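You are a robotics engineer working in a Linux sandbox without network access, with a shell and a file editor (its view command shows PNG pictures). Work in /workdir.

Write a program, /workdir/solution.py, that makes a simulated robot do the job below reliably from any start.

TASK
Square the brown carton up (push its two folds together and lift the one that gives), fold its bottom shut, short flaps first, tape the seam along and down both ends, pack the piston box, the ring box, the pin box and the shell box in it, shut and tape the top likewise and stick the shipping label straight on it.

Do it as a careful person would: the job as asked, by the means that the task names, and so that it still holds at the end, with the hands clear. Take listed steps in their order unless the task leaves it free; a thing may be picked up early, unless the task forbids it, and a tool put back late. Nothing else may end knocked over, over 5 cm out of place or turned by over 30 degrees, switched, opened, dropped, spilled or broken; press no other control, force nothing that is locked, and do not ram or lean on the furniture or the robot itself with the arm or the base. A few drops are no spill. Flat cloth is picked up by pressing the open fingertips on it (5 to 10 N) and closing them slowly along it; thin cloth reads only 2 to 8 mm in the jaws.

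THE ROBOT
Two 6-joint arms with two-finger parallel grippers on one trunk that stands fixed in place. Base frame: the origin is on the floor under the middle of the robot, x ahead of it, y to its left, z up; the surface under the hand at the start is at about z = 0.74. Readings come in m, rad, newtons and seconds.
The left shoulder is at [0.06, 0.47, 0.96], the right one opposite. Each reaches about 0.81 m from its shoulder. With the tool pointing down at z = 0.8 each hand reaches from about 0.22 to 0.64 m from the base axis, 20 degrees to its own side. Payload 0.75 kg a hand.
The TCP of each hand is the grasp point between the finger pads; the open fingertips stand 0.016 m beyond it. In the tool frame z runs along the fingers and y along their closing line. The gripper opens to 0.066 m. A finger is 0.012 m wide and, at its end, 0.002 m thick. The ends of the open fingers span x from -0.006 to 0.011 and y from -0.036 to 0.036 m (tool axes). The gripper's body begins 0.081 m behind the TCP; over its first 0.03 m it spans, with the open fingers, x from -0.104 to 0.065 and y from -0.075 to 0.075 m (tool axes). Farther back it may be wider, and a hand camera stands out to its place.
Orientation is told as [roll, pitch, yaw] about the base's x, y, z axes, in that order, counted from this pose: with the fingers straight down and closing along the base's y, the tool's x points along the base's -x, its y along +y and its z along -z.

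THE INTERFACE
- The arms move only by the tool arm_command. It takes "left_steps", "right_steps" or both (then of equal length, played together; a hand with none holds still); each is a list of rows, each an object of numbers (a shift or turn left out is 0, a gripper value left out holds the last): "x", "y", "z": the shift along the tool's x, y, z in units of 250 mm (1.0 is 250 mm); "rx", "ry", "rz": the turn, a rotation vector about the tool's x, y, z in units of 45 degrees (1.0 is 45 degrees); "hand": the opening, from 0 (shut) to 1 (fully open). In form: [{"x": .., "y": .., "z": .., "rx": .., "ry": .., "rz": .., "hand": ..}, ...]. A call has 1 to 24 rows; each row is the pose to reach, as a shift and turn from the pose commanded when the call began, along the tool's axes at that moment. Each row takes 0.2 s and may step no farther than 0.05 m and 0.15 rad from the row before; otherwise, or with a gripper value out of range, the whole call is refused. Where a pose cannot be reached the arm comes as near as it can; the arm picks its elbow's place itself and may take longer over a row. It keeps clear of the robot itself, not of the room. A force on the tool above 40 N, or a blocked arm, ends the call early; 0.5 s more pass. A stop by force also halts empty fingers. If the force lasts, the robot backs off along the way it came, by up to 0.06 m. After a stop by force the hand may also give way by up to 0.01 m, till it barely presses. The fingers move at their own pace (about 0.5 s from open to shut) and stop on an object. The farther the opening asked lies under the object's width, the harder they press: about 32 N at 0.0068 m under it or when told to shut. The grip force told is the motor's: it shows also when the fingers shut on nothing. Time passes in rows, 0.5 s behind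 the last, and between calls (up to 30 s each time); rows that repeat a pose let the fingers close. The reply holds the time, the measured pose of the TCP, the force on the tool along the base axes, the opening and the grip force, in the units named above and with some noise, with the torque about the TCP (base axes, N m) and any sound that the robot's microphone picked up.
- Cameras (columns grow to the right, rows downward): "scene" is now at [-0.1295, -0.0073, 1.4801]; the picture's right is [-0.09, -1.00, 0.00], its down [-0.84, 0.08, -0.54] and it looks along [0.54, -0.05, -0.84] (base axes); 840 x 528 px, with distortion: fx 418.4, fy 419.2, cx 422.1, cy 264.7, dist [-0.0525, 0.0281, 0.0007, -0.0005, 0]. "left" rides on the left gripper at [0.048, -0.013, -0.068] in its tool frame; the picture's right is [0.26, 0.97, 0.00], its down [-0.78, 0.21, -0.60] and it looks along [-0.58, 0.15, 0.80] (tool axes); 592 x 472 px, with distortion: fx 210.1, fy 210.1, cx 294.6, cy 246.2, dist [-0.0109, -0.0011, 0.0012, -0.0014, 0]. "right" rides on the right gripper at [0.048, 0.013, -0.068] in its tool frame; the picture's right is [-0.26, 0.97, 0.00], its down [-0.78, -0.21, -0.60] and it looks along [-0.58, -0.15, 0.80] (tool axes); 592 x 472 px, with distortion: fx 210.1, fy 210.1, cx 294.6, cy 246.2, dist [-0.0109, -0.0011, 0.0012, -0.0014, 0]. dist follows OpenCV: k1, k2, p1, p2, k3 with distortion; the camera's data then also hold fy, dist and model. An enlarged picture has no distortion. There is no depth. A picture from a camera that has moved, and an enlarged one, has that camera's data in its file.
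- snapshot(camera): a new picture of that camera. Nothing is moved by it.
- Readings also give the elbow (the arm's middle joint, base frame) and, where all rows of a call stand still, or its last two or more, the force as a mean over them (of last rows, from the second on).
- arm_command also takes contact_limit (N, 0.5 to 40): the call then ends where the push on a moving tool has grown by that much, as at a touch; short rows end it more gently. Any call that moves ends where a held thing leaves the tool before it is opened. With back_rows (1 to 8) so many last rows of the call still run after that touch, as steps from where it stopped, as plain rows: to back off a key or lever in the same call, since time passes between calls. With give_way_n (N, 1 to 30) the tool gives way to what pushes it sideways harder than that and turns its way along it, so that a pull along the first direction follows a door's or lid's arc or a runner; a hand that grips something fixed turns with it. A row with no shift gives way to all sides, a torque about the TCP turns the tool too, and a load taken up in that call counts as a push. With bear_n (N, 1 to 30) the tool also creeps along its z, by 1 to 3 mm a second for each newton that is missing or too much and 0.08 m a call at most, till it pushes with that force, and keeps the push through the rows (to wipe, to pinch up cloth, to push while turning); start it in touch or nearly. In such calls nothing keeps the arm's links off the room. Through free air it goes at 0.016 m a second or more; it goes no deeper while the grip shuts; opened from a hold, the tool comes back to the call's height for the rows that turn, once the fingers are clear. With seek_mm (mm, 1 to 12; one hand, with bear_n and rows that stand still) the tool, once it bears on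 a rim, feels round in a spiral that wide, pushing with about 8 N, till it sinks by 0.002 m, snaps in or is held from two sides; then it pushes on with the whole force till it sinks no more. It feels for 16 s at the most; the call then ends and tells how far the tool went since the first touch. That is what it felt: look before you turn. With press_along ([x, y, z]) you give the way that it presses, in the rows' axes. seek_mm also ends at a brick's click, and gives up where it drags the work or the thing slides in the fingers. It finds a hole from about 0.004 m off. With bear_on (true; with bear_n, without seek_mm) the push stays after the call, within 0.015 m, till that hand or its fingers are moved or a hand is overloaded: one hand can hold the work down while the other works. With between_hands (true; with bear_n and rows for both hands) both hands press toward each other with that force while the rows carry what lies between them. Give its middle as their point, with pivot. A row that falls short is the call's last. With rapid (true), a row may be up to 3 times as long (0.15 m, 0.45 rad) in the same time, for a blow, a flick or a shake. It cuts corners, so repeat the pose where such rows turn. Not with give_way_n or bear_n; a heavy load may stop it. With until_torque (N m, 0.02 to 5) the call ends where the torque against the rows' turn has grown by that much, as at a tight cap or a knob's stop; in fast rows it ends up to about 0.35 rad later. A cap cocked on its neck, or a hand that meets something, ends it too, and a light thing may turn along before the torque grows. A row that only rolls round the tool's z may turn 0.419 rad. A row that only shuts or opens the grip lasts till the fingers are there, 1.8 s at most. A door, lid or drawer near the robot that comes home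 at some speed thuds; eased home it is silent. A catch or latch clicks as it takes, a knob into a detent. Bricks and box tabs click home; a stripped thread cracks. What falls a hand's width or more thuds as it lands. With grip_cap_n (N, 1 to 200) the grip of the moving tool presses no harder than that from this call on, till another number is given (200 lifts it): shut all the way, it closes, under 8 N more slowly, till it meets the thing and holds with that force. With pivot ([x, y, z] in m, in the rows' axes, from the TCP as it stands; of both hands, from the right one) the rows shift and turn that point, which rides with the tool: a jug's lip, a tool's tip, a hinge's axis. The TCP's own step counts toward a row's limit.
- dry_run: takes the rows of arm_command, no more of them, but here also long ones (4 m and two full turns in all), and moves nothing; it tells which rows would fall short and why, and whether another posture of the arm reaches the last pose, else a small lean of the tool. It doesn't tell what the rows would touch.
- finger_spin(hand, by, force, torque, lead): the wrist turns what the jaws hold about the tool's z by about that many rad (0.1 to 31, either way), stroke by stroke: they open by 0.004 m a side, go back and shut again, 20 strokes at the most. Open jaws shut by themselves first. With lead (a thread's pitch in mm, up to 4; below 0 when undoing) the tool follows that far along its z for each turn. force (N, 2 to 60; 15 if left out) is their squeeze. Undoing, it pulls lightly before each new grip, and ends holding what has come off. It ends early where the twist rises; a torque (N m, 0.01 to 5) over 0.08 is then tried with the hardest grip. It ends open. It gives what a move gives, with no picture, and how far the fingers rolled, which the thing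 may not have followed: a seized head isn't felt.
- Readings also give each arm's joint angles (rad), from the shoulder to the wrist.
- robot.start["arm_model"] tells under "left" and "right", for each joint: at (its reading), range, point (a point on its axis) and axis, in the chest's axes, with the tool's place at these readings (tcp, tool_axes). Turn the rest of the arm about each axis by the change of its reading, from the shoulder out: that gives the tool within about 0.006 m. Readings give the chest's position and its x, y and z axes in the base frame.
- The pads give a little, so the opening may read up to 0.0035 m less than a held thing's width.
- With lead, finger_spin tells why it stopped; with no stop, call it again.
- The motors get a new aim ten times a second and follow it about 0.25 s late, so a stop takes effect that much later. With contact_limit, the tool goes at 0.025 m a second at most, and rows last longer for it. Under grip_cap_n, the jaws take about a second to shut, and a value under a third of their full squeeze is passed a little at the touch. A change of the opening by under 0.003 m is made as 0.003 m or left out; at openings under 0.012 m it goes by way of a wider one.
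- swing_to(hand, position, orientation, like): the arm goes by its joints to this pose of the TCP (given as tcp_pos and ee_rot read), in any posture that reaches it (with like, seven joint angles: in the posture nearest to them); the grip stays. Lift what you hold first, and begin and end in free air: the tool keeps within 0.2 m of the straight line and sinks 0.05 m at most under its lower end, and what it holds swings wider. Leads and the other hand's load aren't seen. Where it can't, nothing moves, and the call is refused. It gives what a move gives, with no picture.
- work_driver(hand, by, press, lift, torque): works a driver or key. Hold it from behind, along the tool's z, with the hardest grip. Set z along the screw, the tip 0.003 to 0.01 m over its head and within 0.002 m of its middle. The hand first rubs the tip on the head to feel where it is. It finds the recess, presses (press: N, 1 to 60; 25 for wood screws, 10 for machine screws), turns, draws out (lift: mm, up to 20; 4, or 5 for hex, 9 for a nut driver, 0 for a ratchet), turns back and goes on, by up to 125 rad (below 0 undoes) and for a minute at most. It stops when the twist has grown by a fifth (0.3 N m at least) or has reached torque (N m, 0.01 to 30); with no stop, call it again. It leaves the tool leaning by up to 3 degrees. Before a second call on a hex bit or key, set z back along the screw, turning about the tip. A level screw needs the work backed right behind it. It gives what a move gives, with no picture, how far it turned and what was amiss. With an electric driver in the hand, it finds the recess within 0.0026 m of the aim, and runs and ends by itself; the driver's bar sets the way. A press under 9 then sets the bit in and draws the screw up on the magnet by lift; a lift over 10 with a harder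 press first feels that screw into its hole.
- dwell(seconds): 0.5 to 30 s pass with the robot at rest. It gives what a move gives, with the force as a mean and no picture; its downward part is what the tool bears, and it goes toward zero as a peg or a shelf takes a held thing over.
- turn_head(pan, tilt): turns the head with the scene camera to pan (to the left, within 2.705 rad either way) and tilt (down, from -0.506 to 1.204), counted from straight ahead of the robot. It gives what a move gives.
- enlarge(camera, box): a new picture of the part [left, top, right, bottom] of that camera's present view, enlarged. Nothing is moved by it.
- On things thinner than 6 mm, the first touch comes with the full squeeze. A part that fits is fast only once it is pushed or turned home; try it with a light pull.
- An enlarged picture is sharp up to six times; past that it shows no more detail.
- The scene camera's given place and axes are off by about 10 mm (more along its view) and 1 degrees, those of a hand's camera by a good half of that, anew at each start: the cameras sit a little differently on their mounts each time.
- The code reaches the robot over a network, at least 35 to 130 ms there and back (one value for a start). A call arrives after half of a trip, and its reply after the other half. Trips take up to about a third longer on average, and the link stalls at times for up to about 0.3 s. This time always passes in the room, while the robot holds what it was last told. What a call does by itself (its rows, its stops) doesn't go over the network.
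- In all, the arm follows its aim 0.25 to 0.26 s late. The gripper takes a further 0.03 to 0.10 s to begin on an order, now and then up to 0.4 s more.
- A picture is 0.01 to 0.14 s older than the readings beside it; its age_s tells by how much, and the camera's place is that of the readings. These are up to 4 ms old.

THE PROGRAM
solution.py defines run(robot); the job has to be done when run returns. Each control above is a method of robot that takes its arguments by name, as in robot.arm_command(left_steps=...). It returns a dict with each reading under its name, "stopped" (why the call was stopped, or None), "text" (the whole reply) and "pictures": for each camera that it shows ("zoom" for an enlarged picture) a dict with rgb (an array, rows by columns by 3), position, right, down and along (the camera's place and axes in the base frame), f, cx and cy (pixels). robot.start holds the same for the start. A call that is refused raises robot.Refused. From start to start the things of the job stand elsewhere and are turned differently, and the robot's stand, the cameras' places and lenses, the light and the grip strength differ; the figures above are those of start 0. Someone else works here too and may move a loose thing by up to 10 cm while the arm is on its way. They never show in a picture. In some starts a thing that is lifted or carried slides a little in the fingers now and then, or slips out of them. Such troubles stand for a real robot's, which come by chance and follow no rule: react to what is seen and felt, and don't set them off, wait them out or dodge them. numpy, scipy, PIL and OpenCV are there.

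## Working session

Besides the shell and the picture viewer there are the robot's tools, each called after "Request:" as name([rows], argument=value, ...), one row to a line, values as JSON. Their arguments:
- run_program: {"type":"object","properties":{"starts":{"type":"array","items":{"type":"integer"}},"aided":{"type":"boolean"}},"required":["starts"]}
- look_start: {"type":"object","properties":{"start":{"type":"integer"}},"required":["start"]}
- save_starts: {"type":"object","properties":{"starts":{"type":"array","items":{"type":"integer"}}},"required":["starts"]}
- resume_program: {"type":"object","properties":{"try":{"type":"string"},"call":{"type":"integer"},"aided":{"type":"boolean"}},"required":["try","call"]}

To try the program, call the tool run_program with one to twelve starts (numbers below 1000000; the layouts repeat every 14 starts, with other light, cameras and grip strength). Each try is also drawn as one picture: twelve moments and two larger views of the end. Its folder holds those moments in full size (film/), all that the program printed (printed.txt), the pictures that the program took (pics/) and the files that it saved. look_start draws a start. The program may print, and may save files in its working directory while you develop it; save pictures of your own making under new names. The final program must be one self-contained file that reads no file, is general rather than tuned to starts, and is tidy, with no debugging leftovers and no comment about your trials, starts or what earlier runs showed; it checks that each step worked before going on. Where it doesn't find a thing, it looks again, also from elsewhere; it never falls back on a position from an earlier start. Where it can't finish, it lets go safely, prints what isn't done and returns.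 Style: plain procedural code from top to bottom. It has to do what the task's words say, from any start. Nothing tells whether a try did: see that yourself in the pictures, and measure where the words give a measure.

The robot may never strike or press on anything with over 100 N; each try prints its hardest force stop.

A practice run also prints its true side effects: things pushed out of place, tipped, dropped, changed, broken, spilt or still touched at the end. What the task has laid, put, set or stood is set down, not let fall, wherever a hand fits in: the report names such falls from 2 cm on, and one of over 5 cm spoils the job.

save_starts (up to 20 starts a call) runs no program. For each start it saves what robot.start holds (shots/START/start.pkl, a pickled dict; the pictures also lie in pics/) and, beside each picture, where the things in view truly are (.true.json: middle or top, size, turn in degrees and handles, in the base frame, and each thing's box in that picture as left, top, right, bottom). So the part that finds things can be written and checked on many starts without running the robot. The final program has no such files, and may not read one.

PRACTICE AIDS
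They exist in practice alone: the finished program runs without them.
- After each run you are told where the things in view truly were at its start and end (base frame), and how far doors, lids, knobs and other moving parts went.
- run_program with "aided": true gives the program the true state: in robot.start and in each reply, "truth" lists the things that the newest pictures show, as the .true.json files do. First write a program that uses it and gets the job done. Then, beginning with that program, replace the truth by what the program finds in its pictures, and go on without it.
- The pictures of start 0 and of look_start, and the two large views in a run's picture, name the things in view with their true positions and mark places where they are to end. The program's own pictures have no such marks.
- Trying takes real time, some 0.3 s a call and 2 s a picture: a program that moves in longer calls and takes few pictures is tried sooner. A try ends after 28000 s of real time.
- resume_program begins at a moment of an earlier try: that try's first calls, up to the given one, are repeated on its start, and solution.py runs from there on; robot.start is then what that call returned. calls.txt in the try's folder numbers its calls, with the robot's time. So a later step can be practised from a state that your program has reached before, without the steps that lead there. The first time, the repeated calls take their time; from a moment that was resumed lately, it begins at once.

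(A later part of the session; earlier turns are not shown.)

```bash
cd /workdir && sed -n 1,300p src/b_vision.py
```

```text
# ---------------------------------------------------------------- seeing

def tints(rgb):
    """Red and blue against green, and brightness, as logarithms counted from the colour of the green mat."""
    c = np.log(cv2.GaussianBlur(rgb.astype(np.float32), (0, 0), 0.6) + 8)
    t = np.dstack([c[..., 0] - c[..., 1], c[..., 2] - c[..., 1], c[..., 1]])
    mat = (np.abs(t[..., 0] + 0.17) < 0.09) & (np.abs(t[..., 1] + 0.1) < 0.12) & (t[..., 2] > 4.2)
    return (t - (np.median(t[mat], axis=0) if mat.sum() > 2000 else (-0.17, -0.1, 4.9))).transpose(2, 0, 1)


def digest(picture, camera):
    """A picture's lens, its camera's true pose and its masks of colours."""
    left, _, right = np.linalg.svd(np.c_[picture['right'], picture['down'], picture['along']])
    given = pose(picture['position'], left @ right)
    arm = measured(camera) @ inv(forward(camera, read_joints(camera))) if camera in HANDS else np.eye(4)
    red, blue, light = tints(picture['rgb'])
    return dict(
        camera=camera, pose=arm @ given @ S['mount'][camera], dist=np.array(picture.get('dist', np.zeros(5)), float),
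        K=np.array([[picture['f'], 0, picture['cx']], [0, picture.get('fy', picture['f']), picture['cy']], [0, 0, 1.0]]),
        foreign=np.maximum(np.hypot(red, blue) / 0.44, np.maximum(-light / 1.1, light / 0.9)),
        mat=(np.abs(red) < 0.08) & (np.abs(blue) < 0.08) & (light > -0.55) & (light < 0.45),
        brown=(red > 0.27) & (red < 0.5) & (blue < np.where(light < -0.8, -0.03, -0.1)) & (blue > -0.42) & (light > -1.9),
        orange=(red > 0.44) & (red < 0.85) & (blue < -0.42) & (light > -1.0),
        yellow=(red > 0.1) & (red < 0.44) & (blue < -0.48) & (light > -0.4),
        warm=red - blue > 0.45, red=(red > 0.8) & (blue > -0.4), blue=(blue > 0.35) & (red < 0.05), green=(red < -0.28) & (blue < 0),
        white=(np.abs(red - 0.17) < 0.12) & (np.abs(blue - 0.09) < 0.14) & (light > 0.3), dark=light < -0.55)


def look(camera='scene'):
    return digest(call('snapshot', camera=camera)['pictures'][camera], camera)


def look_closely(view, point, radius):
    """An enlarged picture, from the view's camera, of what lies within the radius of a point."""
    centre = pixels(view, [point])[0]
    half = vec(1.3, 1) * max(radius * view['K'][0, 0] / np.linalg.norm(point - view['pose'][:3, 3]), 40)
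    box = np.clip([centre - half, centre + half], 0, np.subtract(view['mat'].shape[::-1], 1)).astype(int)
    if (box[1] - box[0]).min() < 20:
        return view
    return digest(call('enlarge', camera=view['camera'], box=box.ravel().tolist())['pictures']['zoom'], view['camera'])


def search(name, finder, *args):
    """Look for a thing with the head, then with the head turned, then from above with each hand."""
    found = finder(look(), *args)
    for pan in (0.35, -0.35):
        if found is None:
            call('turn_head', pan=pan, tilt=0.9)
            found = finder(look(), *args)
            call('turn_head', pan=0.0, tilt=0.8)
    for hand in HANDS:
        if found is None:
            goto({hand: [pose((0.5, -0.2 * SIDE[hand], 1.08), rot('y', -25) @ DOWN @ rot('z', 180))]})
            found = finder(look(hand), *args)
            park(hand)
    if found is None:
        raise Trouble('the %s is not in sight' % name)
    return found


def pixels(view, points):
    local = apply(inv(view['pose']), points)
    local[:, 2] = np.maximum(local[:, 2], 0.3 * np.linalg.norm(local[:, :2], axis=1) + 1e-6)
    return cv2.projectPoints(local, np.zeros(3), np.zeros(3), view['K'], view['dist'])[0][:, 0]


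def rays(view, uv):
    """Unit directions, in the camera's axes, through these pixels."""
    if not len(uv):
        return np.zeros((0, 3))
    flat = cv2.undistortPoints(np.array(uv, float).reshape(-1, 1, 2), view['K'], view['dist'])[:, 0]
    return np.c_[flat, np.ones(len(flat))] / np.sqrt(1 + (flat ** 2).sum(1))[:, None]


def on_level(view, uv, height):
    """Where these pixels lie if they show something at this height over the table."""
    way, eye = rays(view, uv) @ view['pose'][:3, :3].T, view['pose'][:3, 3]
    return eye + way * ((TABLE + height - eye[2]) / np.minimum(way[:, 2], -0.01))[:, None]


def grown(mask, n):
    return cv2.dilate(mask.astype(np.uint8), np.ones((2 * n + 1, 2 * n + 1), np.uint8)) > 0


def shrunk(mask, n):
    return ~grown(~mask, n)


def coords(mask):
    return np.argwhere(mask)[:, ::-1]


def blobs(mask, least=20):
    """The connected parts of a mask, largest first."""
    _, labels, stats, _ = cv2.connectedComponentsWithStats(mask.astype(np.uint8))
    areas = stats[1:, cv2.CC_STAT_AREA]
    return [labels == i + 1 for i in np.argsort(-areas)[:12] if areas[i] >= least]


def outline(view, mask, count=250):
    """Rays to the border between the mat and the thing that the mask shows."""
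    n = 3 if view['K'][0, 0] < 500 else 5
    wanted = grown(shrunk(view['mat'], 1), n + 1) & grown(mask, n)
    level, points = view['foreign'] - 0.5, []
    for a, b, way in ((level[:, :-1], level[:, 1:], (1, 0)), (level[:-1], level[1:], (0, 1))):
        i, j = np.nonzero((a * b < 0) & wanted[:a.shape[0], :a.shape[1]])
        points.append(np.c_[j, i] + np.outer(a[i, j] / (a[i, j] - b[i, j]), way))
    points = np.vstack(points)
    return rays(view, points[::len(points) // count + 1])


def skyline(view, mask, count=60):
    """Rays to the border between the thing that the mask shows and something white behind it."""
    points = coords(grown(mask, 1) & ~mask & grown(shrunk(view['white'] & ~grown(mask, 2), 1), 4))
    return rays(view, points[::max(6, len(points) // count + 1)])


def rim(view, mask, near, count=250):
    """Rays to a mask's border within an area, except where the black fingers or the picture's edge cut it off."""
    hidden = grown(shrunk(view['dark'] & ~mask, 2), 5)
    hidden[:3], hidden[-3:], hidden[:, :3], hidden[:, -3:] = True, True, True, True
    points = coords(mask & ~shrunk(mask, 1) & near & ~hidden)
    return rays(view, points[::len(points) // count + 1])


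def plugged(mask):
    """The mask without its holes."""
    borders = cv2.findContours(mask.astype(np.uint8), cv2.RETR_EXTERNAL, cv2.CHAIN_APPROX_SIMPLE)[0]
    return cv2.drawContours(np.zeros(mask.shape, np.uint8), borders, -1, 1, -1) > 0


def filled(mask):
    hull = cv2.convexHull(coords(mask).astype(np.int32))
    return cv2.fillConvexPoly(np.zeros(mask.shape, np.uint8), hull, 1) > 0


def area_of(view, mask, place):
    return mask.sum() * (np.linalg.norm(place - view['pose'][:3, 3]) / view['K'][0, 0]) ** 2


def block(T, low, high):
    return apply(T, list(itertools.product(*zip(low, high))))


def disc(T, centre, radius, width):
    return apply(T, [(centre[0] + radius * cos(a), centre[1] + radius * sin(a), z)
                     for a in range(0, 360, 15) for z in (-width / 2, width / 2)])


def drawn(view, parts):
    """The mask that these convex parts would fill in a picture."""
    mask = np.zeros(view['mat'].shape, np.uint8)
    for part in parts:
        cv2.fillConvexPoly(mask, cv2.convexHull(np.clip(pixels(view, part), -5000, 5000).round().astype(np.int32)), 1)
    return mask > 0


def agreement(view, mask, parts):
    """How well the parts cover the mask and nothing of the mat or of white things beside it, from 0 to 1."""
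    model = drawn(view, parts)
    hit = (model & mask).sum()
    return hit / max(1, hit + (mask & ~model).sum() + (model & (view['mat'] | view['white'] & ~mask)).sum())


def nearest_edges(directions, parts):
    """For each ray, the two corners of the nearest edge in the outline of convex parts given in the camera's axes."""
    facing = axes(np.vstack(parts).mean(0), x=(1, 0, 0))
    least, pairs, first = np.full(len(directions), np.inf), np.zeros((len(directions), 2), int), 0
    for part in parts:
        flat = part @ facing
        a = cv2.convexHull((flat[:, :2] / flat[:, 2:]).astype(np.float32), returnPoints=False)[:, 0]
        b = np.roll(a, -1)
        normals = np.cross(part[b], part[a])
        outside = directions @ (normals / (np.linalg.norm(normals, axis=1)[:, None] + 1e-12)).T
        better = outside.max(1) < least
        least[better] = outside.max(1)[better]
        pairs[better] = first + np.c_[a, b][outside.argmax(1)[better]]
        first += len(part)
    return pairs


def fit(outlines, model, start, spread, reach=0.03):
    """Fit a model's numbers to outlines. model(numbers) gives convex parts and a camera pose for each outline.

    Returns the numbers and the share of the outlines' points that lie on the model's outline."""
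    start, spread = np.array(start, float), np.array(spread, float)

    def misses(x, pairs):
        parts, cameras = model(start + x * spread)
        corners, found = np.vstack(parts), []
        for directions, T, pair in zip(outlines, cameras, pairs):
            local = apply(inv(T), corners)
            normals = np.cross(local[pair[:, 1]], local[pair[:, 0]])
            found.append((normals * directions).sum(1) / (np.linalg.norm(normals, axis=1) + 1e-12)
                         * np.linalg.norm(local.mean(0)))
        return np.concatenate(found)

    x = np.zeros(len(start))
    for scale in np.geomspace(reach, 0.001, 4 + int(2.5 * np.log(reach / 0.001))):
        parts, cameras = model(start + x * spread)
        pairs = [nearest_edges(directions, [apply(inv(T), part) for part in parts])
                 for directions, T in zip(outlines, cameras)]
        miss = misses(x, pairs)
        weight = 1 / (1 + (miss / scale / 2) ** 2) / max(0.003, scale)
        slope = np.array([(misses(x + d, pairs) - miss) * weight / 1e-3 for d in 1e-3 * np.eye(len(x))]).T
        x -= np.linalg.solve(slope.T @ slope + np.eye(len(x)), slope.T @ (miss * weight) + x)
    return start + x * spread, np.mean(np.abs(misses(x, pairs)) < 0.0025)


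def best_fit(view, mask, model, starts, spread, reach=0.02):
    """Fit parts to one picture from several starts. Returns the best numbers and their quality from 0 to 1."""
    directions = np.vstack([outline(view, mask), skyline(view, mask)])
    if len(directions) < 25:
        return None, 0.0
    best = (None, 0.0)
    for start in starts:
        numbers, share = fit([directions], lambda x: (model(x), [view['pose']]), start, spread, reach)
        quality = share * agreement(view, mask, model(numbers))
        if quality > best[1]:
            best = (numbers, quality)
        if quality > 0.8:
            break
    return best


def centred(view, mask, model, start, height):
    """The start numbers, shifted in x and y so that the model's silhouette has the mask's middle."""
    start = np.array(start, float)
    middle = on_level(view, [coords(mask).mean(0)], height)[0]
    start[:2] += (middle - np.vstack(model(start)).mean(0))[:2]
    own = coords(drawn(view, model(start)))
    if len(own):
        start[:2] += (middle - on_level(view, [own.mean(0)], height)[0])[:2]
    return start


def on_mat(point):
    """How far inside the border of the bench's mat a point lies."""
    return cv2.pointPolygonTest(S['mat'], (float(point[0]), float(point[1])), True)


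# ---------------------------------------------------------------- the things

LENGTH, WIDTH, CARD, FLAP = 0.21, 0.15, 0.0037, 0.0762
LONG_WALL, SHORT_WALL = 0.101, 0.094
ON_FLAPS, ON_BOTTOM = LONG_WALL + FLAP, LONG_WALL + CARD
BOXES = {'piston box': ('blue', (0.054, 0.054, 0.052)), 'ring box': ('red', (0.056, 0.056, 0.020)),
         'pin box': ('green', (0.056, 0.028, 0.024)), 'shell box': ('yellow', (0.050, 0.040, 0.028))}
ROLLER = vec(0.235, -0.0335, 0)
ROLL, ROLL_RADIUS, GUN_HEIGHT = vec(0.125, 0.0245, 0), 0.055, 0.029
LYING_SPREAD = (0.03, 0.03, 0.0005, 0.002, 0.002, 0.2)
LABEL_SIZE, FEEDER_HEIGHT = (0.114, 0.076), 0.075


def carton_parts(T, shear=90, upper=(0, 0, 0, 0), lower=(0, 0, 0, 0)):
    """Walls and flaps of the carton. T is the middle of the tube, z along it; the flaps' angles count inward."""
    side = WIDTH * vec(cos(shear), sin(shear), 0)
    hinges = [vec(x * LENGTH / 2, 0, 0) + y * side / 2 for x, y in ((-1, -1), (1, -1), (1, 1), (-1, 1))]
    parts = []
    for k in range(4):
        length, half = ((LENGTH, LONG_WALL / 2), (WIDTH, SHORT_WALL / 2))[k % 2]
        wall = T @ pose(hinges[k], axes((0, 0, 1), x=hinges[(k + 1) % 4] - hinges[k]))
        parts.append(block(wall, (-0.001, -CARD, -half), (length + 0.001, 0, half)))
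        for way, angle in ((1, upper[k]), (-1, lower[k])):
            hinge = wall @ pose((0, 0, way * half), rot('x', -way * angle))
            parts.append(block(hinge, (0.0027, -CARD, 0), (length - 0.0027, 0, way * FLAP)))
    return parts


def lying(x, y, yaw, shear):
    """The middle of the tube when it lies on the long wall whose middle is at x, y."""
    return spot(x, y, yaw, CARD) @ pose(R=rot('x', 90)) @ pose(WIDTH / 2 * vec(cos(shear), sin(shear), 0))


def flat_parts(x):
    return carton_parts(lying(*x[:3], 2), 2)


def carton_mask(view):
    """The largest patch of card over the mat, with the tape on it, or None."""
    brown, either = shrunk(view['brown'], 1), shrunk(view['brown'] | view['orange'], 1)
    for patch in blobs(grown(either, 4), 1500):
        cards = blobs(patch & brown, patch.sum() // 40)
        if cards:
            mask = plugged(filled(np.any(cards, axis=0)) & either) & ~view['mat']
            middle = on_level(view, [coords(mask).mean(0)], 0.05)[0]
            if on_mat(middle) > 0 and area_of(view, mask, middle) > 0.012:
                return mask
    return None


def carton_view(view):
    """An enlarged picture of the carton and its mask in that, or None."""
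    mask = carton_mask(view)
    if mask is not None:
        view = look_closely(view, on_level(view, [coords(mask).mean(0)], 0.05)[0], 0.24)
        mask = carton_mask(view)
    return view, mask
```

```bash
cd /workdir && sed -n 300,560p src/b_vision.py; cat src/c_paths.py
```

```text
    return view, mask


def find_flat(view):
    """Where the flat carton lies: x, y and yaw of its lowest wall. The slits show which way round it is."""
    view, mask = carton_view(view)
    if mask is None:
        return None
    corners = cv2.boxPoints(cv2.minAreaRect(on_level(view, coords(mask)[::7], 0.01)[:, :2].astype(np.float32)))
    yaw = heading(max(corners[1] - corners[0], corners[2] - corners[1], key=np.linalg.norm))
    best = (0.0, None)
    for turn in (yaw, yaw + 180):
        x, quality = best_fit(view, mask, flat_parts, [centred(view, mask, flat_parts, (0, 0, wrap(turn)), 0.01)],
                              (0.05, 0.05, 10))
        if quality > 0.6:
            slits = drawn(view, [block(spot(*x), (0.042, s * 0.06, 0.012), (0.048, s * 0.12, 0.012)) for s in (-1, 1)])
            score = quality + (slits & view['dark']).sum() / max(1, slits.sum())
            if score > best[0]:
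                best = (score, x)
    return best[1]


def find_lying(view):
    """Where the opened tube lies: x, y and yaw of its lowest wall, and the angle of its corners."""
    view, mask = carton_view(view)
    if mask is None:
        return None

    def model(x):
        return carton_parts(lying(*x), x[3])

    starts = [centred(view, mask, model, (0, 0, yaw, shear), 0.05) for yaw in (-90, -60, -120) for shear in (85, 45)]
    x, quality = best_fit(view, mask, model, starts, (0.05, 0.05, 15, 25), 0.04)
    return x if quality > 0.6 else None


def find_standing(view, H, C, guesses):
    """The standing carton's frame, the angles of its upper flaps and that of its corners, from guesses at them."""
    view, mask = carton_view(view)
    if mask is None:
        return None

    def model(x):
        return carton_parts(spot(*x[:3], H - LONG_WALL / 2), x[3], x[4:], [0 if H == ON_FLAPS else 90] * 4)

    starts = [np.r_[C[:2, 3], heading(C[:3, 0]), 90, flaps] for flaps in guesses]
    starts = starts[:1] + [centred(view, mask, model, start + turn * np.eye(8)[2], H / 2)
                           for turn in (0, 30, -30, 60, -60, 90) for start in starts]
    x, quality = best_fit(view, mask, model, starts, (0.05, 0.05, 15, 10, 12, 8, 12, 8), 0.03)
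    return (spot(*x[:3]), x[4:], x[3]) if quality > 0.55 else None


def box_patches(view, name):
    """Patches of this box's colour with the white labels on them, and their places."""
    colour, size = BOXES[name]
    pixel = (view['pose'][2, 3] - TABLE) / view['K'][0, 0]
    join = int(0.004 / pixel) + 1
    labels = cv2.connectedComponents(view['white'].astype(np.uint8))[1]
    for patch in blobs(grown(view[colour], join)):
        white = np.isin(labels, labels[patch & view['white']])
        if white.any():
            mask = filled(patch & view[colour] | white) & ~view['mat']
            place = on_level(view, [coords(mask).mean(0)], size[2] / 2)[0]
            if on_mat(place) > -0.03 and 0.0005 < area_of(view, mask, place) < 0.012:
                yield mask, place


def fit_box(view, name, around, radius):
    """The box near this place as a solid, whichever face it lies on, or None."""
    size = np.array(BOXES[name][1])
    for mask, place in box_patches(view, name):
        if np.linalg.norm((place - around)[:2]) < radius:
            best = (0.35, None)
            for half in (size / 2, size[[0, 2, 1]] / 2, size[[1, 2, 0]] / 2):
                x, quality = best_fit(view, mask, lambda x: [block(spot(*x, half[2]), -half, half)],
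                                      [(*place[:2], yaw) for yaw in range(0, 180, 30)], (0.03, 0.03, 60), 0.008)
                if quality > best[0] + (0.1 if best[1] else 0):
                    best = (quality, (spot(*x, half[2]), half))
                if best[0] > 0.7:
                    break
            if best[1]:
                return best[1]
    return None


def find_box(view, name):
    for _, place in box_patches(view, name):
        solid = fit_box(look_closely(view, place, 0.07), name, place, 0.04)
        if solid:
            return solid
    return None


def gun_parts(G):
    """The handle, the roll, the roller and the tape between the two."""
    strip = apply(G, [(x, y, z) for x, y in ((0.166, 0.061), (0.244, -0.0255), (0.243, -0.0265)) for z in (-0.024, 0.024)])
    return [block(G, (-0.06, -0.01, -0.015), (0.06, 0.01, 0.015)), disc(G, ROLL, ROLL_RADIUS, 0.048),
            disc(G, ROLLER, 0.012, 0.048), strip]


def gun_solids(G):
    return [(G, vec(0.06, 0.01, 0.015)), (G @ pose(ROLL), vec(0.055, 0.055, 0.026)),
            (G @ pose((0.21, -0.02, 0)), vec(0.04, 0.03, 0.026))]


def fit_gun(view, G, spread, reach=0.02):
    """The gun's pose from its outline in a picture, starting at G; None if they don't agree."""
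    size = reach * view['K'][0, 0] / np.linalg.norm(apply(G, ROLL) - view['pose'][:3, 3])
    solid = shrunk(grown(shrunk(view['warm'], 1), 3), 2)
    directions = rim(view, solid, grown(drawn(view, gun_parts(G)), int(size)))
    if len(directions) < 40:
        return None
    x, share = fit([directions], lambda x: (gun_parts(G @ nudge(x)), [view['pose']]), np.zeros(6), spread, reach)
    return G @ nudge(x) if share > 0.55 else None


def find_gun(view):
    """The pose of the tape gun that lies on the bench: first from its roll and its handle, then from its outline."""
    for patch in blobs(grown(shrunk(view['orange'], 1), 2), 100):
        place = on_level(view, [coords(patch).mean(0)], 0.04)[0]
        if on_mat(place) > 0 and area_of(view, patch, place) > 0.004:
            closer = look_closely(view, place, 0.19)
            rings = blobs(grown(shrunk(closer['orange'] | closer['red'], 10), 10) & closer['orange'], 300)
            roll = max(map(filled, rings), key=lambda ring: (ring & closer['red']).sum(), default=closer['red'])
            for handle in blobs(closer['red'] & ~grown(roll, 2), 300):
                centre, grasp = on_level(closer, [coords(roll).mean(0), coords(handle).mean(0)], GUN_HEIGHT)
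                if abs(np.linalg.norm(centre - grasp) - np.linalg.norm(ROLL)) < 0.03:
                    G = spot(*centre[:2], heading(centre - grasp) - heading(ROLL), GUN_HEIGHT) @ pose(-ROLL)
                    G = fit_gun(closer, G, LYING_SPREAD, 0.012)
                    if G is not None:
                        return G
    return None


def white_sheets(view):
    """White patches with their print filled in and without thin glints that touch them."""
    solid, n = plugged(view['white']), int(view['K'][0, 0] / 400) + 1
    return blobs(grown(shrunk(solid, n), n + 1) & solid, 150)


def label_at(view, height):
    """The pose of a white sheet of the label's size at this height, with x along it and away from the robot."""
    for patch in white_sheets(view):
        centre, size, angle = cv2.minAreaRect(on_level(view, coords(patch), height)[:, :2].astype(np.float32))
        if on_mat(centre) > 0 and np.abs(np.subtract(sorted(size)[::-1], LABEL_SIZE)).max() < 0.014:
            return spot(*centre, wrap(angle + 90 * (size[0] < size[1]), 180), height)
    return None


def find_label(view):
    """The pose of the label on its feeder."""
    L = label_at(view, FEEDER_HEIGHT)
    return None if L is None else label_at(look_closely(view, L[:3, 3], 0.1), FEEDER_HEIGHT)


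def hanging_parts(L, droop):
    """The label as it hangs in a curve from its -x end."""
    parts, T = [], L @ pose((-LABEL_SIZE[0] / 2, 0, 0))
    for bend in (0.7, 0.35, 0.15):
        T = T @ pose(R=rot('y', bend * droop))
        parts.append(block(T, (0, -LABEL_SIZE[1] / 2, 0), (LABEL_SIZE[0] / 3, LABEL_SIZE[1] / 2, 0.0002)))
        T = T @ pose((LABEL_SIZE[0] / 3, 0, 0))
    return parts


def fit_label(view, L, droop):
    """The pose of the label and how far it droops, from its outline and guesses at both; None if it isn't there."""
    near = grown(drawn(view, hanging_parts(L, droop)), 5)
    sheets = [sheet for sheet in white_sheets(view) if (sheet & near).sum() > 0.3 * near.sum()]
    if not sheets:
        return None
    directions = rim(view, sheets[0], sheets[0])
    x, share = fit([directions], lambda x: (hanging_parts(L @ nudge(x), x[6]), [view['pose']]), (0, 0, 0, 0, 0, 0, droop),
                   (0.01, 0.01, 0.0005, 0.01, 0.001, 0.2, 6), 0.015)
    return (L @ nudge(x), x[6]) if share > 0.7 else None


def feeder_solids(L):
    return [(L @ pose((0.026, 0, -FEEDER_HEIGHT / 2)), vec(0.06, 0.06, FEEDER_HEIGHT / 2)), (L, vec(0.057, 0.038, 0.002))]


# ---------------------------------------------------------------- calibration

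def viewpoints(hand, target, count):
    """Postures, as unlike as can be, from which the hand's camera looks at the target, in a short order."""
    options = []
    for bearing, tilt, roll, distance, wrist in itertools.product(
            range(0, 360, 45), (10, 30, 50), range(0, 360, 45), (0.19, 0.25), (1, -1)):
        R = rot('z', heading(target - shoulder(hand)) + bearing) @ rot('y', -tilt) @ DOWN @ rot('z', roll)
        T = pose(target - R[:, 2] * distance, R)
        q = solve(hand, T, wrist)
        if q is not None and np.abs(JOINT_RANGE - q[:, None]).min() > 0.2 and abs(q[4]) > 0.3 and T[2, 3] > 0.89 \
                and np.all(q > JOINT_RANGE[:, 0]) and np.all(q < JOINT_RANGE[:, 1]) and clearance([T], OPEN) > 0.04:
            options.append(q)
    if len(options) < count:
        raise Trouble('the carton lies too far from the %s arm' % hand)
    weighted, picked = np.array(options) * (3, 2, 2, 1, 1.5, 0.5), [0]
    while len(picked) < count:
        picked.append(np.linalg.norm(weighted[:, None] - weighted[picked], axis=2).min(1).argmax())
    order = [S['q'][hand]]
    while picked:
        nearest = min(picked, key=lambda i: np.abs(options[i] - order[-1]).max())
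        picked.remove(nearest)
        order.append(options[nearest])
    return order[1:]


def find_mat():
    view = look()
    points = on_level(view, coords(blobs(shrunk(view['mat'], 1))[0]), 0)
    S['mat'] = cv2.convexHull(points[:, :2].astype(np.float32))


def calibrate():
    """Find the joints' offsets and the cameras' true mounts from many views of the flat carton."""
    before = search('carton', find_flat)
    target = apply(spot(*before), (WIDTH / 2, 0, 0))
    shots = []
    for hand in HANDS:
        for q in viewpoints(hand, target, 8):
            swing({hand: route(hand, q)}, grips={hand: OPEN})
            call('dwell', seconds=0.5)
            view = look(hand)
            shots.append((hand, joints(hand), inv(measured(hand)) @ view['pose'],
                          outline(view, grown(shrunk(view['brown'], 2), 2))))
        park(hand)
    if np.abs((search('carton', find_flat) - before) / (0.003, 0.003, 0.7)).max() > 1:
        raise Trouble('the carton was moved')
    view, mask = carton_view(look())

    def model(x):
        arms = dict(zip(HANDS, x[9:].reshape(2, 12)))
        return flat_parts(x), [view['pose'] @ nudge(x[3:9])] + [
            forward(hand, q + arms[hand][:6]) @ mount @ nudge(arms[hand][6:]) for hand, q, mount, _ in shots]

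    spread = [0.05, 0.05, 10] + [0.012] * 3 + [0.017] * 3 + 2 * ([0.025] * 5 + [0.05] + [0.005] * 3 + [0.01] * 3)
    x, share = fit([outline(view, mask)] + [shot[3] for shot in shots], model,
                   np.r_[before, np.zeros(30)], spread, 0.05)
    if share < 0.7:
        raise Trouble('the views of the carton do not agree')
    S['mount']['scene'] = S['mount']['scene'] @ nudge(x[3:9])
    for hand, arm in zip(HANDS, x[9:].reshape(2, 12)):
        S['offset'][hand] = S['offset'][hand] + arm[:6]
        S['mount'][hand] = S['mount'][hand] @ nudge(arm[6:])
        S['q'][hand] = S['q'][hand] + arm[:6]
        S['aim'][hand] = forward(hand, S['q'][hand])
    find_mat()


def wake(robot):
    S.update(robot=robot, now=robot.start, heard='', sent={}, aim={}, q={}, load=dict.fromkeys(HANDS, NO_LOAD),
             way=dict.fromkeys(HANDS, np.zeros(6)), offset=dict.fromkeys(HANDS, np.zeros(6)),
             mount=dict.fromkeys(HANDS + ('scene',), np.eye(4)), things={}, held=None, dropped=set())
    S['label hold'] = None
    halted()
    call('turn_head', pan=0.0, tilt=0.8)
    for hand in HANDS:
        anchor(hand)
    park()
    find_mat()


# ---------------------------------------------------------------- the hands' paths
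# C is the carton's frame on the table: x along it, toward the right hand's end. H is the height of its rim.

END = LENGTH / 2 + CARD
FOLDING = (10, 25, 40, 55, 70, 80, 90)
SPREADING = (14, -10, -35, -60, -85, -105, -125)


def tip_at(point, R):
    """The pose with the middle of the fingertips at this point."""
    return pose(point - R @ (0.004, 0, TIP), R)


def dragging_path(hand, A, B, tilt, roll):
    """Shut fingers come down on the flat carton at A, take it along to B and rise."""
    middle = blend(A, B, 0.5)
    point = apply(middle, (WIDTH / 2, 0, 0.009)) - (0, 0.1 * SIDE[hand], 0)
    T = tip_at(point, rot(vec(SIDE[hand], -0.8, 0), tilt) @ DOWN @ rot('z', roll * SIDE[hand]))
    path = [blend(A, B, t) @ inv(middle) @ T for t in np.linspace(0, 1, 7)]
    return [raised(path[0], 0.07)] + path + [raised(path[-1], 0.07)]


def opening_paths(F):
    """Both hands come down at the folds, push them together, and the right one raises its fold in an arc.

    Each path lists: above, down, five steps of pushing, six of raising, four of bending over, four of leaving."""
    chisel = rot('y', -45) @ rot('z', 90) @ DOWN
    wedge = rot('y', 45) @ rot('z', 180) @ DOWN
    left = [(-0.014, 0.09), (-0.014, 0.0014)] + [(-0.002, 0.0014)] * 11 + [(-0.04, 0.005), (-0.1, 0.05)] + [(-0.12, 0.12)] * 6
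    right = [(0.165, 0.09), (0.165, 0.0064)] + [(0.152, z) for z in (0.0064, 0.0064, 0.012, 0.022, 0.034)]
    arc = [(30, 0.138), (45, 0.14), (60, 0.14), (75, 0.14), (90, 0.14), (105, 0.14), (115, 0.13), (120, 0.13),
           (130, 0.13), (140, 0.13), (120, 0.14), (100, 0.14), (80, 0.16), (65, 0.2)]
    right += [(r * cos(a), 0.005 + r * sin(a)) for a, r in arc]
    return {'left': [F @ at_tip((x - LENGTH / 2, 0, z), chisel) for x, z in left],
            'right': [F @ at_tip((x + LENGTH / 2, 0, z), wedge) for x, z in right]}


def end_hold(hand, B, tilt, gap, roll):
    """Both fingertips at the hand's end wall. B is the middle of the walls, with y along the fingertips' line."""
    inward = vec(-SIDE[hand], 0, 0)
    R = rot('y', -SIDE[hand] * tilt) @ axes(inward, x=(0, 0, -1)) @ rot('z', roll)
    return B @ tip_at(-inward * (END + gap + 0.005 * abs(sin(tilt))), R)


def carry_path(hand, keys, roll):
    """Come down beside the end wall, hold it through the keys (pose, tilt), let go and rise."""
    (first, tilt), (last, last_tilt) = keys[0], keys[-1]
    before, after = end_hold(hand, first, tilt, 0.028, roll), end_hold(hand, last, last_tilt, 0.028, roll)
    held = [end_hold(hand, B, angle, -0.002, roll) for B, angle in keys]
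    return [raised(before, 0.07), before] + held + [after, raised(after, 0.07)]


def sliding(A, B, H):
    return [(raised(blend(A, B, t), H - 0.04), 64) for t in np.linspace(0, 1, 7)]


def standing_up(A, B):
    """From lying at A to standing at B on the flaps that point away from the robot."""
    keys = []
    for t in np.linspace(0, 1, 10):
        height = (ON_FLAPS - LONG_WALL / 2) * sin(90 * t) + (WIDTH / 2 + CARD) * cos(90 * t) + 0.015 * min(1, 4 * t)
        keys.append((raised(blend(A, B, t), height) @ pose(R=rot('x', 90 - 90 * t)) @ pose((0, 0.018, 0)), 35))
    return keys + [(raised(keys[-1][0], -0.016), 35)]


def turning_over(A, B, way):
    """From standing on the flaps at A, rolling over in the air, to standing on the bottom at B."""
    start, end = ON_FLAPS - LONG_WALL / 2, ON_BOTTOM - LONG_WALL / 2
    keys = [(raised(A, start), 35), (raised(B, start + 0.035), 35)]
    keys += [(raised(B, start + 0.035) @ pose(R=rot('x', way * a)), 35 * cos(a)) for a in range(15, 181, 15)]
    return keys + [(raised(B, end + height) @ pose(R=rot('x', 180)), -35) for height in (0.02, -0.003)]


def straddle(hand, C, outside, z, roll):
    """The fingers across the hand's end wall, their middle so far outside of it."""
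    s = SIDE[hand]
    R = rot('y', s * 10) @ axes((0, 0, -1), y=(1, 0, 0)) @ rot('z', roll)
    return C @ tip_at(vec(s * (LENGTH / 2 + outside), 0, z), R)


def short_flap_path(hand, C, H, roll):
    """The inner finger of the open hand lays the short flap over, then both fingers straddle flap and wall."""
    inner = [(0.035, 0.12), (0.035, 0.06), (0.01, 0.06), (-0.02, 0.055), (-0.043, 0.035), (-0.05, 0.012), (-0.047, -0.025),
             (-0.034, -0.042)]
    return [straddle(hand, C, u + OPEN / 2, H - 0.003 + z, roll) for u, z in inner]


def flap_point(side, H, angle, radius, outside):
    """A point beside the long flap on the side of +y (1) or -y (-1) that has turned inward by the angle."""
    return vec(0, side * (WIDTH / 2 - radius * sin(angle) + outside * cos(angle)),
               H + radius * cos(angle) + outside * sin(angle))


def from_side(side, slope, skew=0):
    """The tool pointing across the carton from that side, so many degrees downward and turned toward its +x."""
    return rot('z', side * skew) @ axes((0, -side * cos(slope), -sin(slope)), x=(0, -side * sin(slope), cos(slope)))


def long_flap_path(hand, C, H, start, skew, roll):
    """Shut fingers come down outside the hand's long flap, get behind it and follow it round until it is flat."""
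    side, path = -SIDE[hand], []
    steps = [(start, 0.09), (start, 0.06), (0.6 * start, 0.06), (0.2 * start, 0.06)] + [(a, 0.06 - a / 5000) for a in FOLDING]
    for angle, radius in steps:
        R = from_side(1, 35, skew) if hand == 'left' else from_side(-1, 55, skew * np.clip((70 - angle) / 110, 0, 1))
        path.append(C @ tip_at(flap_point(side, H, angle, radius, 0.008) - (0.02, 0, 0), R @ rot('z', roll)))
    return [shifted(path[0], C[:3, :3] @ (0, side * 0.01, 0.05))] + path


def presser(C, y, z, skew):
    """The left fingers, shut and lying low, with their tips at this place on top of the carton."""
    return C @ tip_at(vec(-0.02, y, z + 0.005), from_side(1, 27, skew))


def spreading_path(hand, C, H, side, roll):
    """A fingertip draws the long flap on that side outward and bends it down."""
    path = []
    for angle in SPREADING:
        R = rot('x', 8 * (side < 0)) @ rot('y', SIDE[hand] * 33) @ axes((0, 0, -1), y=(0, 1, 0)) @ rot('z', roll)
        path.append(C @ tip_at(flap_point(side, H, angle, 0.06, -0.002), R))
    return [raised(path[0], 0.06)] + path


def gun_hold(droop):
    """The tool in the gun's frame: on the handle's front, the gun's nose hanging down by the angle."""
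    return pose((0.038, 0, 0.002), rot('y', -droop) @ rot('z', 180) @ DOWN)


def rolling_gun(C, x, z, pitch, normal):
    """The gun's pose with its roller touching this place in the seam's plane, pointing along the pitch."""
    R = axes((0, -1, 0), x=(cos(pitch), 0, sin(pitch)))
    return C @ pose(vec(x + 0.012 * cos(normal), 0, z + 0.012 * sin(normal)) - R @ ROLLER, R)


def tape_course(H):
    """The roller's way over the carton in four legs: x, z, the gun's pitch, the face's normal and the push."""
    top, pitch = H + 0.002, 210 if H == ON_FLAPS else 220
    up = [(END + 0.022, H - 0.058, pitch, 0, 0)] + [(END, H - z, pitch, 0, 5.5) for z in (0.058, 0.04, 0.02, 0, -0.012, -0.024)]
    up += [(0.097, top, 240, 90, 2), (0.097, top, 265, 90, 7), (0.08, top, 270, 90, 7), (0.06, top, 270, 90, 7)]
    along = [(x, top, 275, 90, 7) for x in (0.02, -0.02, -0.06, -0.09)] + [(-0.1, top, 290, 90, 6), (-0.1, top, 305, 90, 2)]
    down = [(-END - 0.012, top, 320, 135, 0), (-END - 0.003, H - 0.008, 325, 180, 0), (-END, H - 0.01, 325, 180, 4)]
    down += [(-END, H - z, 325, 180, 5.5) for z in (0.02, 0.04, 0.062 if H == ON_FLAPS else 0.054)]
    off = [(-END - 0.004, H - 0.046, 322, 180, 0), (-END - 0.012, H, 310, 180, 0), (-END - 0.012, H + 0.075, 290, 180, 0)]
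    return up, along, down, off
```

```bash
cd /workdir && cat src/d_steps.py
```

```text
# ---------------------------------------------------------------- planning the bench

ROLLS = (0, 180)
SKEWS = (0, 20, 35, 48, 56)


def obstacles(*without):
    return [solid for name, solids in S['things'].items() if name not in without for solid in solids]


def corners(solid):
    return apply(solid[0], list(itertools.product(*[(-half, 0, half) for half in solid[1]])))


def gap_between(solid, others):
    return min([1.0] + [min(distance_to(corners(solid), other), distance_to(corners(other), solid)) for other in others])


def flat_solid(F):
    return F @ pose((WIDTH / 2, 0, 0)), vec((LENGTH + WIDTH) / 2, LONG_WALL / 2 + FLAP, 0.012)


def standing_solid(C, H):
    return raised(C, H / 2), vec(END, WIDTH / 2 + CARD, H / 2)


def best_path(hand, paths, width=OPEN, solids=None):
    solids = obstacles() if solids is None else solids
    return choose(paths, lambda path: margin(hand, path, width, solids))


def holding_paths(keys):
    return {hand: best_path(hand, [carry_path(hand, keys, roll) for roll in ROLLS]) for hand in HANDS}


def seam_margin(C, H, start, skew, solids):
    path = long_flap_path('left', C, H, start, skew, 0) + [presser(C, y, H, skew) for y in (-0.016, 0.05)]
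    return margin('left', path, 0, solids)


def taping_margins(C):
    """How comfortably each thing can be done that shuts and tapes a carton at C, from below 0 to 1."""
    solids = obstacles(*BOXES)
    yield (min(on_mat(p) for p in corners(standing_solid(C, 0))) + 0.03) / 0.015
    yield gap_between((C @ pose((0.21, 0, 0.1)), vec(0.11, 0.026, 0.1)), S['things']['feeder']) / 0.025
    yield gap_between(standing_solid(C, ON_FLAPS), solids) / 0.06
    for H, start in ((ON_FLAPS, -15), (ON_BOTTOM, -80)):
        course = [rolling_gun(shifted(C, (0, 0.008, 0)), *step[:4]) for leg in tape_course(H) for step in leg]
        for droop in (56, 44):
            yield margin('right', [G @ gun_hold(droop) for G in course], 0.02, S['things']['feeder'])
        yield max(seam_margin(shifted(C, (0, -0.008, 0)), H, start, skew, solids) for skew in SKEWS[:-1])
        for hand in HANDS:
            yield max(margin(hand, carry_path(hand, sliding(C, C, H)[:1], roll), OPEN, solids) for roll in ROLLS)


def taping_margin(C):
    least = 1.0
    for value in taping_margins(C):
        least = min(least, value)
        if least <= 0:
            break
    return least


def see_gun():
    G = search('tape gun', find_gun)
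    S['things']['gun'] = gun_solids(G)
    return G


def see_label():
    L = search('shipping label', find_label)
    S['things']['feeder'] = feeder_solids(L)
    return L


def survey():
    S['gun home'] = see_gun()
    see_label()
    for name in BOXES:
        see_box(name)


def taping_place():
    places = [spot(x, y, yaw) for x in np.arange(0.32, 0.43, 0.02) for y in np.arange(-0.22, 0, 0.02)
              for yaw in range(-28, -61, -4)]
    places.sort(key=lambda C: abs(C[0, 3] - 0.34) + abs(C[1, 3] + 0.09) + abs(heading(C[:3, 0]) + 40) / 300)
    return choose(places, taping_margin)


def plan_bench(F):
    """Choose where the carton is opened, where it is turned and packed, and where it is taped."""
    front = 0.5 - on_mat((0.5, -0.1))
    S['taping'] = taping_place()
    S['packing'] = spot(max(0.38, front + 0.1), 0.02, -90)
    places = [spot(x, y, -90) for x in max(0.38, front + 0.115) + vec(0, 0.025) for y in (0.02, -0.02, 0.06, 0.1, 0.14)]
    places.sort(key=lambda A: abs(A[1, 3] - 0.02) + 0.3 * np.linalg.norm(A[:2, 3] - F[:2, 3]))
    S['opening'] = choose(places, lambda A: min(
        gap_between(flat_solid(A), obstacles(*BOXES)) / 0.04,
        clearance(opening_paths(A)['right'], OPEN, obstacles(*BOXES)) / 0.012, 1.0))


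def work_zones(F):
    """Where no box may stand while the carton is handled."""
    sweep = [flat_solid(blend(F, S['opening'], t)) for t in np.linspace(0, 1, 5)]
    return [(T, half + 0.025) for T, half in sweep] + [
        (S['opening'] @ pose((0.05, 0, 0)), vec(0.33, 0.06, 0.1)), (S['packing'], vec(0.14, 0.17, 0.1)),
        (S['packing'], vec(0.33, 0.05, 0.1)), (S['taping'] @ pose((0.09, 0, 0)), vec(0.26, 0.14, 0.1))]


# ---------------------------------------------------------------- steps that are common

def settle(hand, T):
    """Come to a pose in spite of the joints' friction. Returns the shift that the aim needed."""
    for _ in range(3):
        miss = T[:3, 3] - measured(hand)[:3, 3]
        if np.linalg.norm(miss) > 0.002:
            move({hand: shifted(S['aim'][hand], np.clip(miss, -0.01, 0.01))}, 0.05)
    return S['aim'][hand][:3, 3] - T[:3, 3]


def advance(goals, speed, grips=None, **options):
    stopped = move(goals, speed, grips, **options)
    if stopped:
        raise Trouble('the arms were stopped: %s' % stopped)


def pushing(hand, T, force):
    return pressing(hand, T, force, apply(T, (0, 0, TIP)))


def opening_of(hand):
    return S['now'][hand + '_opening']


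def moved(A, B, distance=0.004, degrees=3):
    return np.linalg.norm(A[:2, 3] - B[:2, 3]) > distance or abs(wrap(heading(A[:3, 0]) - heading(B[:3, 0]), 180)) > degrees


def way_out(hand):
    """Back along the fingers and up, as far as the arm can follow."""
    T = measured(hand)
    back, rise = shifted(T, -0.025 * T[:3, 2]), np.clip(TABLE + 0.27 - T[2, 3], 0.04, 0.2)
    for path in ([back, raised(back, rise)], [back, raised(back, rise / 2)], [raised(T, rise / 2)], [back]):
        q, room = best_posture(hand, [T] + path)
        if room > -0.02 and q[4] * S['q'][hand][4] > 0:
            return path
    return [T]


def withdraw():
    """Lift the hands clear of whatever they are at, put back what they hold and park them."""
    ways = {hand: way_out(hand) for hand in HANDS if not parked(hand)}
    if ways:
        move(ways, 0.08)
    if S['held']:
        S['held'][1](*S['held'][2:])
    S['load'] = dict.fromkeys(HANDS, NO_LOAD)
    park()


def persist(step, *args):
    """Do a step, and do it again from a fresh look if it did not work."""
    for attempt in range(4):
        try:
            if attempt:
                withdraw()
            return step(*args)
        except Trouble as trouble:
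            print('%s: %s' % (step.__name__.replace('_', ' '), trouble))
    raise Trouble('%s failed four times' % step.__name__.replace('_', ' '))


def lose(hand, name):
    S['load'][hand], S['held'] = NO_LOAD, None
    S['dropped'].add(name)
    raise Trouble('the %s slipped out' % name)


# ---------------------------------------------------------------- boxes

def box_hold(half, tilt, turn):
    """A tool pose in a box's frame, near its top and tilted about the closing line."""
    tips = max(half[2] - max(0.014, 0.7 * half[2]), 0.004 + 0.009 * abs(sin(tilt)) - half[2])
    return pose((0, 0, tips + TIP * cos(tilt)), rot('z', turn) @ rot('y', tilt) @ DOWN) @ pose((-0.004, 0, 0))


def box_holds(half, tilts):
    """Holds of a box from its four sides, each with the width between the jaws."""
    return [(box_hold(half, tilt, turn), 2 * half[int(turn % 180 == 0)]) for tilt in tilts for turn in (0, 90, 180, 270)]


def aloft(hand, T):
    """A pose over T and higher than the carton, leaning toward the shoulder if it is far from that."""
    way = (T[:3, 3] - shoulder(hand)) * (1, 1, 0)
    lean = np.interp(np.linalg.norm(way), (0.4, 0.6), (0, 25)) * max(0, -T[2, 2]) ** 4
    return pose((*T[:2, 3], TABLE + 0.25), rot(np.cross(way, (0, 0, 1)), lean) @ T[:3, :3])


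def from_above(hand, T):
    return [aloft(hand, T), raised(T, 0.1), T]


def see_box(name):
    S['things'][name] = [search(name, find_box, name)]
    return S['things'][name][0]


def pick_box(hand, name, hold, width):
    """Look at the box from just above, grip it and lift it."""
    B, half = S['things'][name][0]
    goto({hand: from_above(hand, B @ hold)}, {hand: OPEN})
    for height in (0.1, 0.045):
        advance({hand: raised(B @ hold, height)}, 0.15)
        seen = fit_box(look(hand), name, B[:3, 3], 0.03)
        if seen is None or abs(seen[1][2] - half[2]) > 0.001:
            raise Trouble('the %s is no longer where it was' % name)
        turn = wrap(heading(seen[0][:3, 0]) - heading(B[:3, 0]), 90 if abs(half[0] - half[1]) < 0.001 else 180)
        B = pose(seen[0][:3, 3], rot('z', turn) @ B[:3, :3])
        if abs(turn) > 20:
            raise Trouble('the %s was turned' % name)
    path, above = from_above(hand, B @ hold), raised(B @ hold, 0.045)
    advance({hand: above}, 0.06)
    advance({hand: shifted(path[-1], settle(hand, above))}, 0.05)
    settle(hand, path[-1])
    squeeze({hand: 0})
    if abs(opening_of(hand) + 0.0015 - width) > 0.004:
        squeeze({hand: OPEN})
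        raise Trouble('the grip missed the %s' % name)
    S['load'][hand] = (0.1, np.zeros(3))
    S['held'] = (hand, put_box, hand, name, path, width)
    advance({hand: path[-2::-1]}, 0.12)


def put_box(hand, name, path, width):
    """Carry the held box to the path's first pose, lower it along the rest until it rests, let go and rise."""
    def check_held():
        if opening_of(hand) < width - 0.006:
            lose(hand, name)

    check_held()
    goto({hand: path})
    check_held()
    above = raised(path[-1], 0.02)
    advance({hand: path[1:-1] + [raised(path[-1], 0.06)]}, 0.08)
    check_held()
    if all(move({hand: above}, 0.025, contact_limit=15) for _ in range(2)):
        print('the %s rests on something' % name)
    else:
        move({hand: shifted(path[-1], settle(hand, above))}, 0.025, contact_limit=15)
    S['load'][hand], S['held'] = NO_LOAD, None
    squeeze({hand: width + 0.007})
    advance({hand: [raised(S['aim'][hand], 0.03)] + path[-2:0:-1]}, 0.08)


def left_reach(point):
    return np.linalg.norm(point[:2] - shoulder('left')[:2])


def free_spots(name, zones, taken):
    """Places for a box, the best first: out of the work zones and near the left hand, else merely vacant."""
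    others = obstacles(name)
    spots = []
    for x, y in itertools.product(np.arange(0.27, 0.66, 0.02), np.arange(-0.1, 0.6, 0.02)):
        point = vec(x, y, TABLE)
        if on_mat(point) > 0.045 and min(distance_to([point], solid) for solid in others + taken) > 0.06:
            aside = min([1.0] + [distance_to([point], zone) for zone in zones]) > 0.045 and left_reach(point) < 0.67
            spots.append((np.hypot(x - 0.38, y - 0.38) + (0 if aside else 1), x, y))
    return [place[1:] for place in sorted(spots)]


def shifting_plan(name, zones, taken):
    """A hand, a hold, its width and a pose that bring the box to the best spot that can be reached."""
    B, half = S['things'][name][0]
    solids, spots, best = obstacles(name), free_spots(name, zones, taken), None
    for hand in HANDS:
        for hold, width in box_holds(half, (0, 15, -15, 30, -30, 45, -45, 57, -57)):
            if margin(hand, from_above(hand, B @ hold), OPEN, solids) > 0.4:
                for rank, (x, y) in enumerate(spots[:None if best is None else best[0]]):
                    lean = heading(vec(x, y, 0) - shoulder(hand)) - heading(hold[:3, 2] + 0.01 * hold[:3, 0])
                    targets = [spot(x, y, lean + turn, half[2]) for turn in (0, 45, -45)]
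                    targets = [T for T in targets if solve(hand, raised(T @ hold, 0.1), 1) is not None
                               and margin(hand, from_above(hand, T @ hold), OPEN, solids) > 0.6]
                    if targets:
                        best = (rank, hand, hold, width, targets[0])
                        break
    if best is None:
        raise Trouble('no hand can fetch the %s' % name)
    return best[1:]


def shift_box(name, zones, taken):
    see_box(name)
    hand, hold, width, target = shifting_plan(name, zones, taken)
    pick_box(hand, name, hold, width)
    path = from_above(hand, target @ hold)
    put_box(hand, name, path, width)
    advance({hand: path[0]}, 0.15)
    park(hand)
    see_box(name)


def in_the_way(name, zones):
    solid = S['things'][name][0]
    return gap_between(solid, zones) < 0 or left_reach(solid[0][:3, 3]) > 0.68


def clear_bench():
    """Move the boxes out of the work zones, to where the left hand can take them later."""
    survey()
    F = see_flat()
    plan_bench(F)
    zones = work_zones(F)
    for _ in range(10):
        names = [name for name in BOXES if in_the_way(name, zones)]
        if not names:
            return
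        nearest = min(names, key=lambda name: left_reach(S['things'][name][0][0][:3, 3]))
        persist(shift_box, nearest, zones, [flat_solid(F)])
    raise Trouble('there is no room for the boxes')


# ---------------------------------------------------------------- erecting the carton

UPRIGHT, SPREAD, SHUT = (0, 0, 0, 0), (-60, 0, -60, 0), (90, 90, 90, 90)
FLAP_STATES = (UPRIGHT, SPREAD, SHUT, (0, 95, 0, 95), (-60, 95, -60, 95), (45, 95, 45, 95))


def see_flat():
    return spot(*search('flat carton', find_flat))


def check_place(finder, where):
    """With the hands about to touch the carton, make sure that it is still where it was seen."""
    now = finder(look())
    if now is not None and moved(spot(*now[:3]), where, 0.008, 4):
        raise Trouble('the carton was moved')


def place_flat():
    """Draw the flat carton to where it is opened."""
    for _ in range(5):
        F = see_flat()
        if not moved(F, S['opening'], 0.02, 6) and F[1, 0] < 0:
            return
        goal = blend(F, S['opening'], min(1.0, 1.0 / np.linalg.norm(turn_between(F, S['opening']))))
        paths = {hand: best_path(hand, [dragging_path(hand, F, goal, tilt, roll) for tilt in (0, 12, 25) for roll in (90, 0, 180)], 0)
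                 for hand in HANDS}
        goto(paths, dict.fromkeys(HANDS, 0))
        check_place(find_flat, F)
        advance({hand: raised(paths[hand][1], 0.01) for hand in HANDS}, 0.1)
        advance({hand: [pushing(hand, T, vec(0, 0, -6)) for T in paths[hand][1:-1]] for hand in HANDS}, 0.06)
        advance({hand: paths[hand][-1] for hand in HANDS}, 0.1)
        park()
    raise Trouble('the flat carton does not follow the fingers')


def square_up():
    """Push the folds together, raise the one that gives and bend the tube past square so that it stays open."""
    place_flat()
    F = see_flat()
    paths = opening_paths(F)
    goto(paths, {'left': 0, 'right': OPEN})
    check_place(find_flat, F)
    advance({hand: raised(paths[hand][1], 0.02) for hand in HANDS}, 0.1)
    advance({hand: raised(paths[hand][1], -0.004) for hand in HANDS}, 0.04)
    for hand in HANDS:
        level = measured(hand)[2, 3] - paths[hand][1][2, 3]
        paths[hand] = [raised(T, level) for T in paths[hand]]
        for k, push in enumerate((0, 0, 8, 18, 20, 22, 22, 12, 8, 6, 4, 3, 2) if hand == 'left' else (0, 0, 8, 18, 20, 22, 22)):
            paths[hand][k] = pushing(hand, paths[hand][k], -SIDE[hand] * push * F[:3, 0] - (0, 0, 2))
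    advance({hand: paths[hand][2:7] for hand in HANDS}, 0.03)
    advance({hand: paths[hand][7:17] for hand in HANDS}, 0.06)
    advance({hand: paths[hand][17:] for hand in HANDS}, 0.12)
    park()
    if search('opened carton', find_lying)[3] < 68:
        raise Trouble('the carton did not stay open')


def carry(paths, force):
    """Hold the carton between the hands with this force along their paths."""
    held = {hand: [] for hand in HANDS}
    for left, right in zip(paths['left'][2:-2], paths['right'][2:-2]):
        for hand, T in zip(HANDS, (left, right)):
            held[hand].append(pushing(hand, T, -SIDE[hand] * force * unit(right[:3, 3] - left[:3, 3])))
    advance({hand: paths[hand][1] for hand in HANDS}, 0.1)
    advance({hand: held[hand][0] for hand in HANDS}, 0.04)
    advance({hand: held[hand][1:-1] for hand in HANDS}, 0.07, turn=0.4)
    advance({hand: [held[hand][-1], paths[hand][-2]] for hand in HANDS}, 0.04)
    advance({hand: paths[hand][-1] for hand in HANDS}, 0.1)
    park()


def stand_up():
    """Tip the lying tube up on its top flaps, so that its bottom faces upward."""
    S.update(rim=ON_FLAPS, flaps=UPRIGHT, carton=S['packing'])
    if find_lying(look()) is not None or not stands(ON_FLAPS, UPRIGHT):
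        x, y, yaw, shear = search('opened carton', find_lying)
        A = spot(x, y, yaw) @ pose((WIDTH / 2 * cos(shear), 0, 0))
        paths = holding_paths(standing_up(A, S['packing']))
        goto(paths, dict.fromkeys(HANDS, 0.06))
        check_place(find_lying, spot(x, y, yaw))
        carry(paths, 5)
        see_standing()


def stands(H, flaps):
    return find_standing(look(), H, S['carton'], [flaps]) is not None


def see_standing():
    """The frame of the standing carton, turned by half a turn if need be so that x points to the right."""
    C, angles, S['shear'] = (find_standing(look(), S['rim'], S['carton'], [S['flaps']])
                             or search('standing carton', find_standing, S['rim'], S['carton'], FLAP_STATES))
    if C[:2, 0] @ (0.4, -1) < 0:
        C, angles = C @ pose(R=rot('z', 180)), np.roll(angles, 2)
    S['carton'], S['long flaps'] = C, angles[[0, 2]]
    return C


def check_standing():
    """With the hands about to touch the carton, make sure that it still stands where it was seen."""
    now = find_standing(look(), S['rim'], S['carton'], [S['flaps']])
    if now is not None and moved(now[0], S['carton'], 0.008, 4):
        raise Trouble('the carton was moved')


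def slide(goal):
    """Slide the standing carton to a place between both hands."""
    for _ in range(3):
        C = see_standing()
        if not moved(C, goal, 0.015, 4) and abs(S['shear'] - 90) < 5:
            return C
        paths = holding_paths(sliding(C, goal, S['rim']))
        goto(paths, dict.fromkeys(HANDS, 0.06))
        check_standing()
        carry(paths, 5 if S['rim'] == ON_FLAPS else 11)
        S['carton'] = goal
    raise Trouble('the carton does not come to its place')


def fold_short_flaps():
    """Lay both short flaps over and pinch each against its wall, so that it stays down."""
    C = see_standing()
    if moved(C, S['packing'], 0.04, 12) or abs(S['shear'] - 90) > 8:
        C = slide(S['packing'])
    paths = {hand: best_path(hand, [short_flap_path(hand, C, S['rim'], roll) for roll in ROLLS]) for hand in HANDS}
    goto(paths, dict.fromkeys(HANDS, OPEN))
    check_standing()
    advance({hand: paths[hand][1:] for hand in HANDS}, 0.06)
    squeeze(dict.fromkeys(HANDS, 0.014))
    call('dwell', seconds=2)
    pinched = all(opening_of(hand) < 0.02 for hand in HANDS)
    squeeze(dict.fromkeys(HANDS, OPEN))
    advance({hand: [paths[hand][-2], raised(paths[hand][-2], 0.12)] for hand in HANDS}, 0.06)
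    park()
    S['flaps'] = (S['flaps'][0], 95, S['flaps'][2], 95)
    if not pinched:
        raise Trouble('a short flap was not pinched')
```

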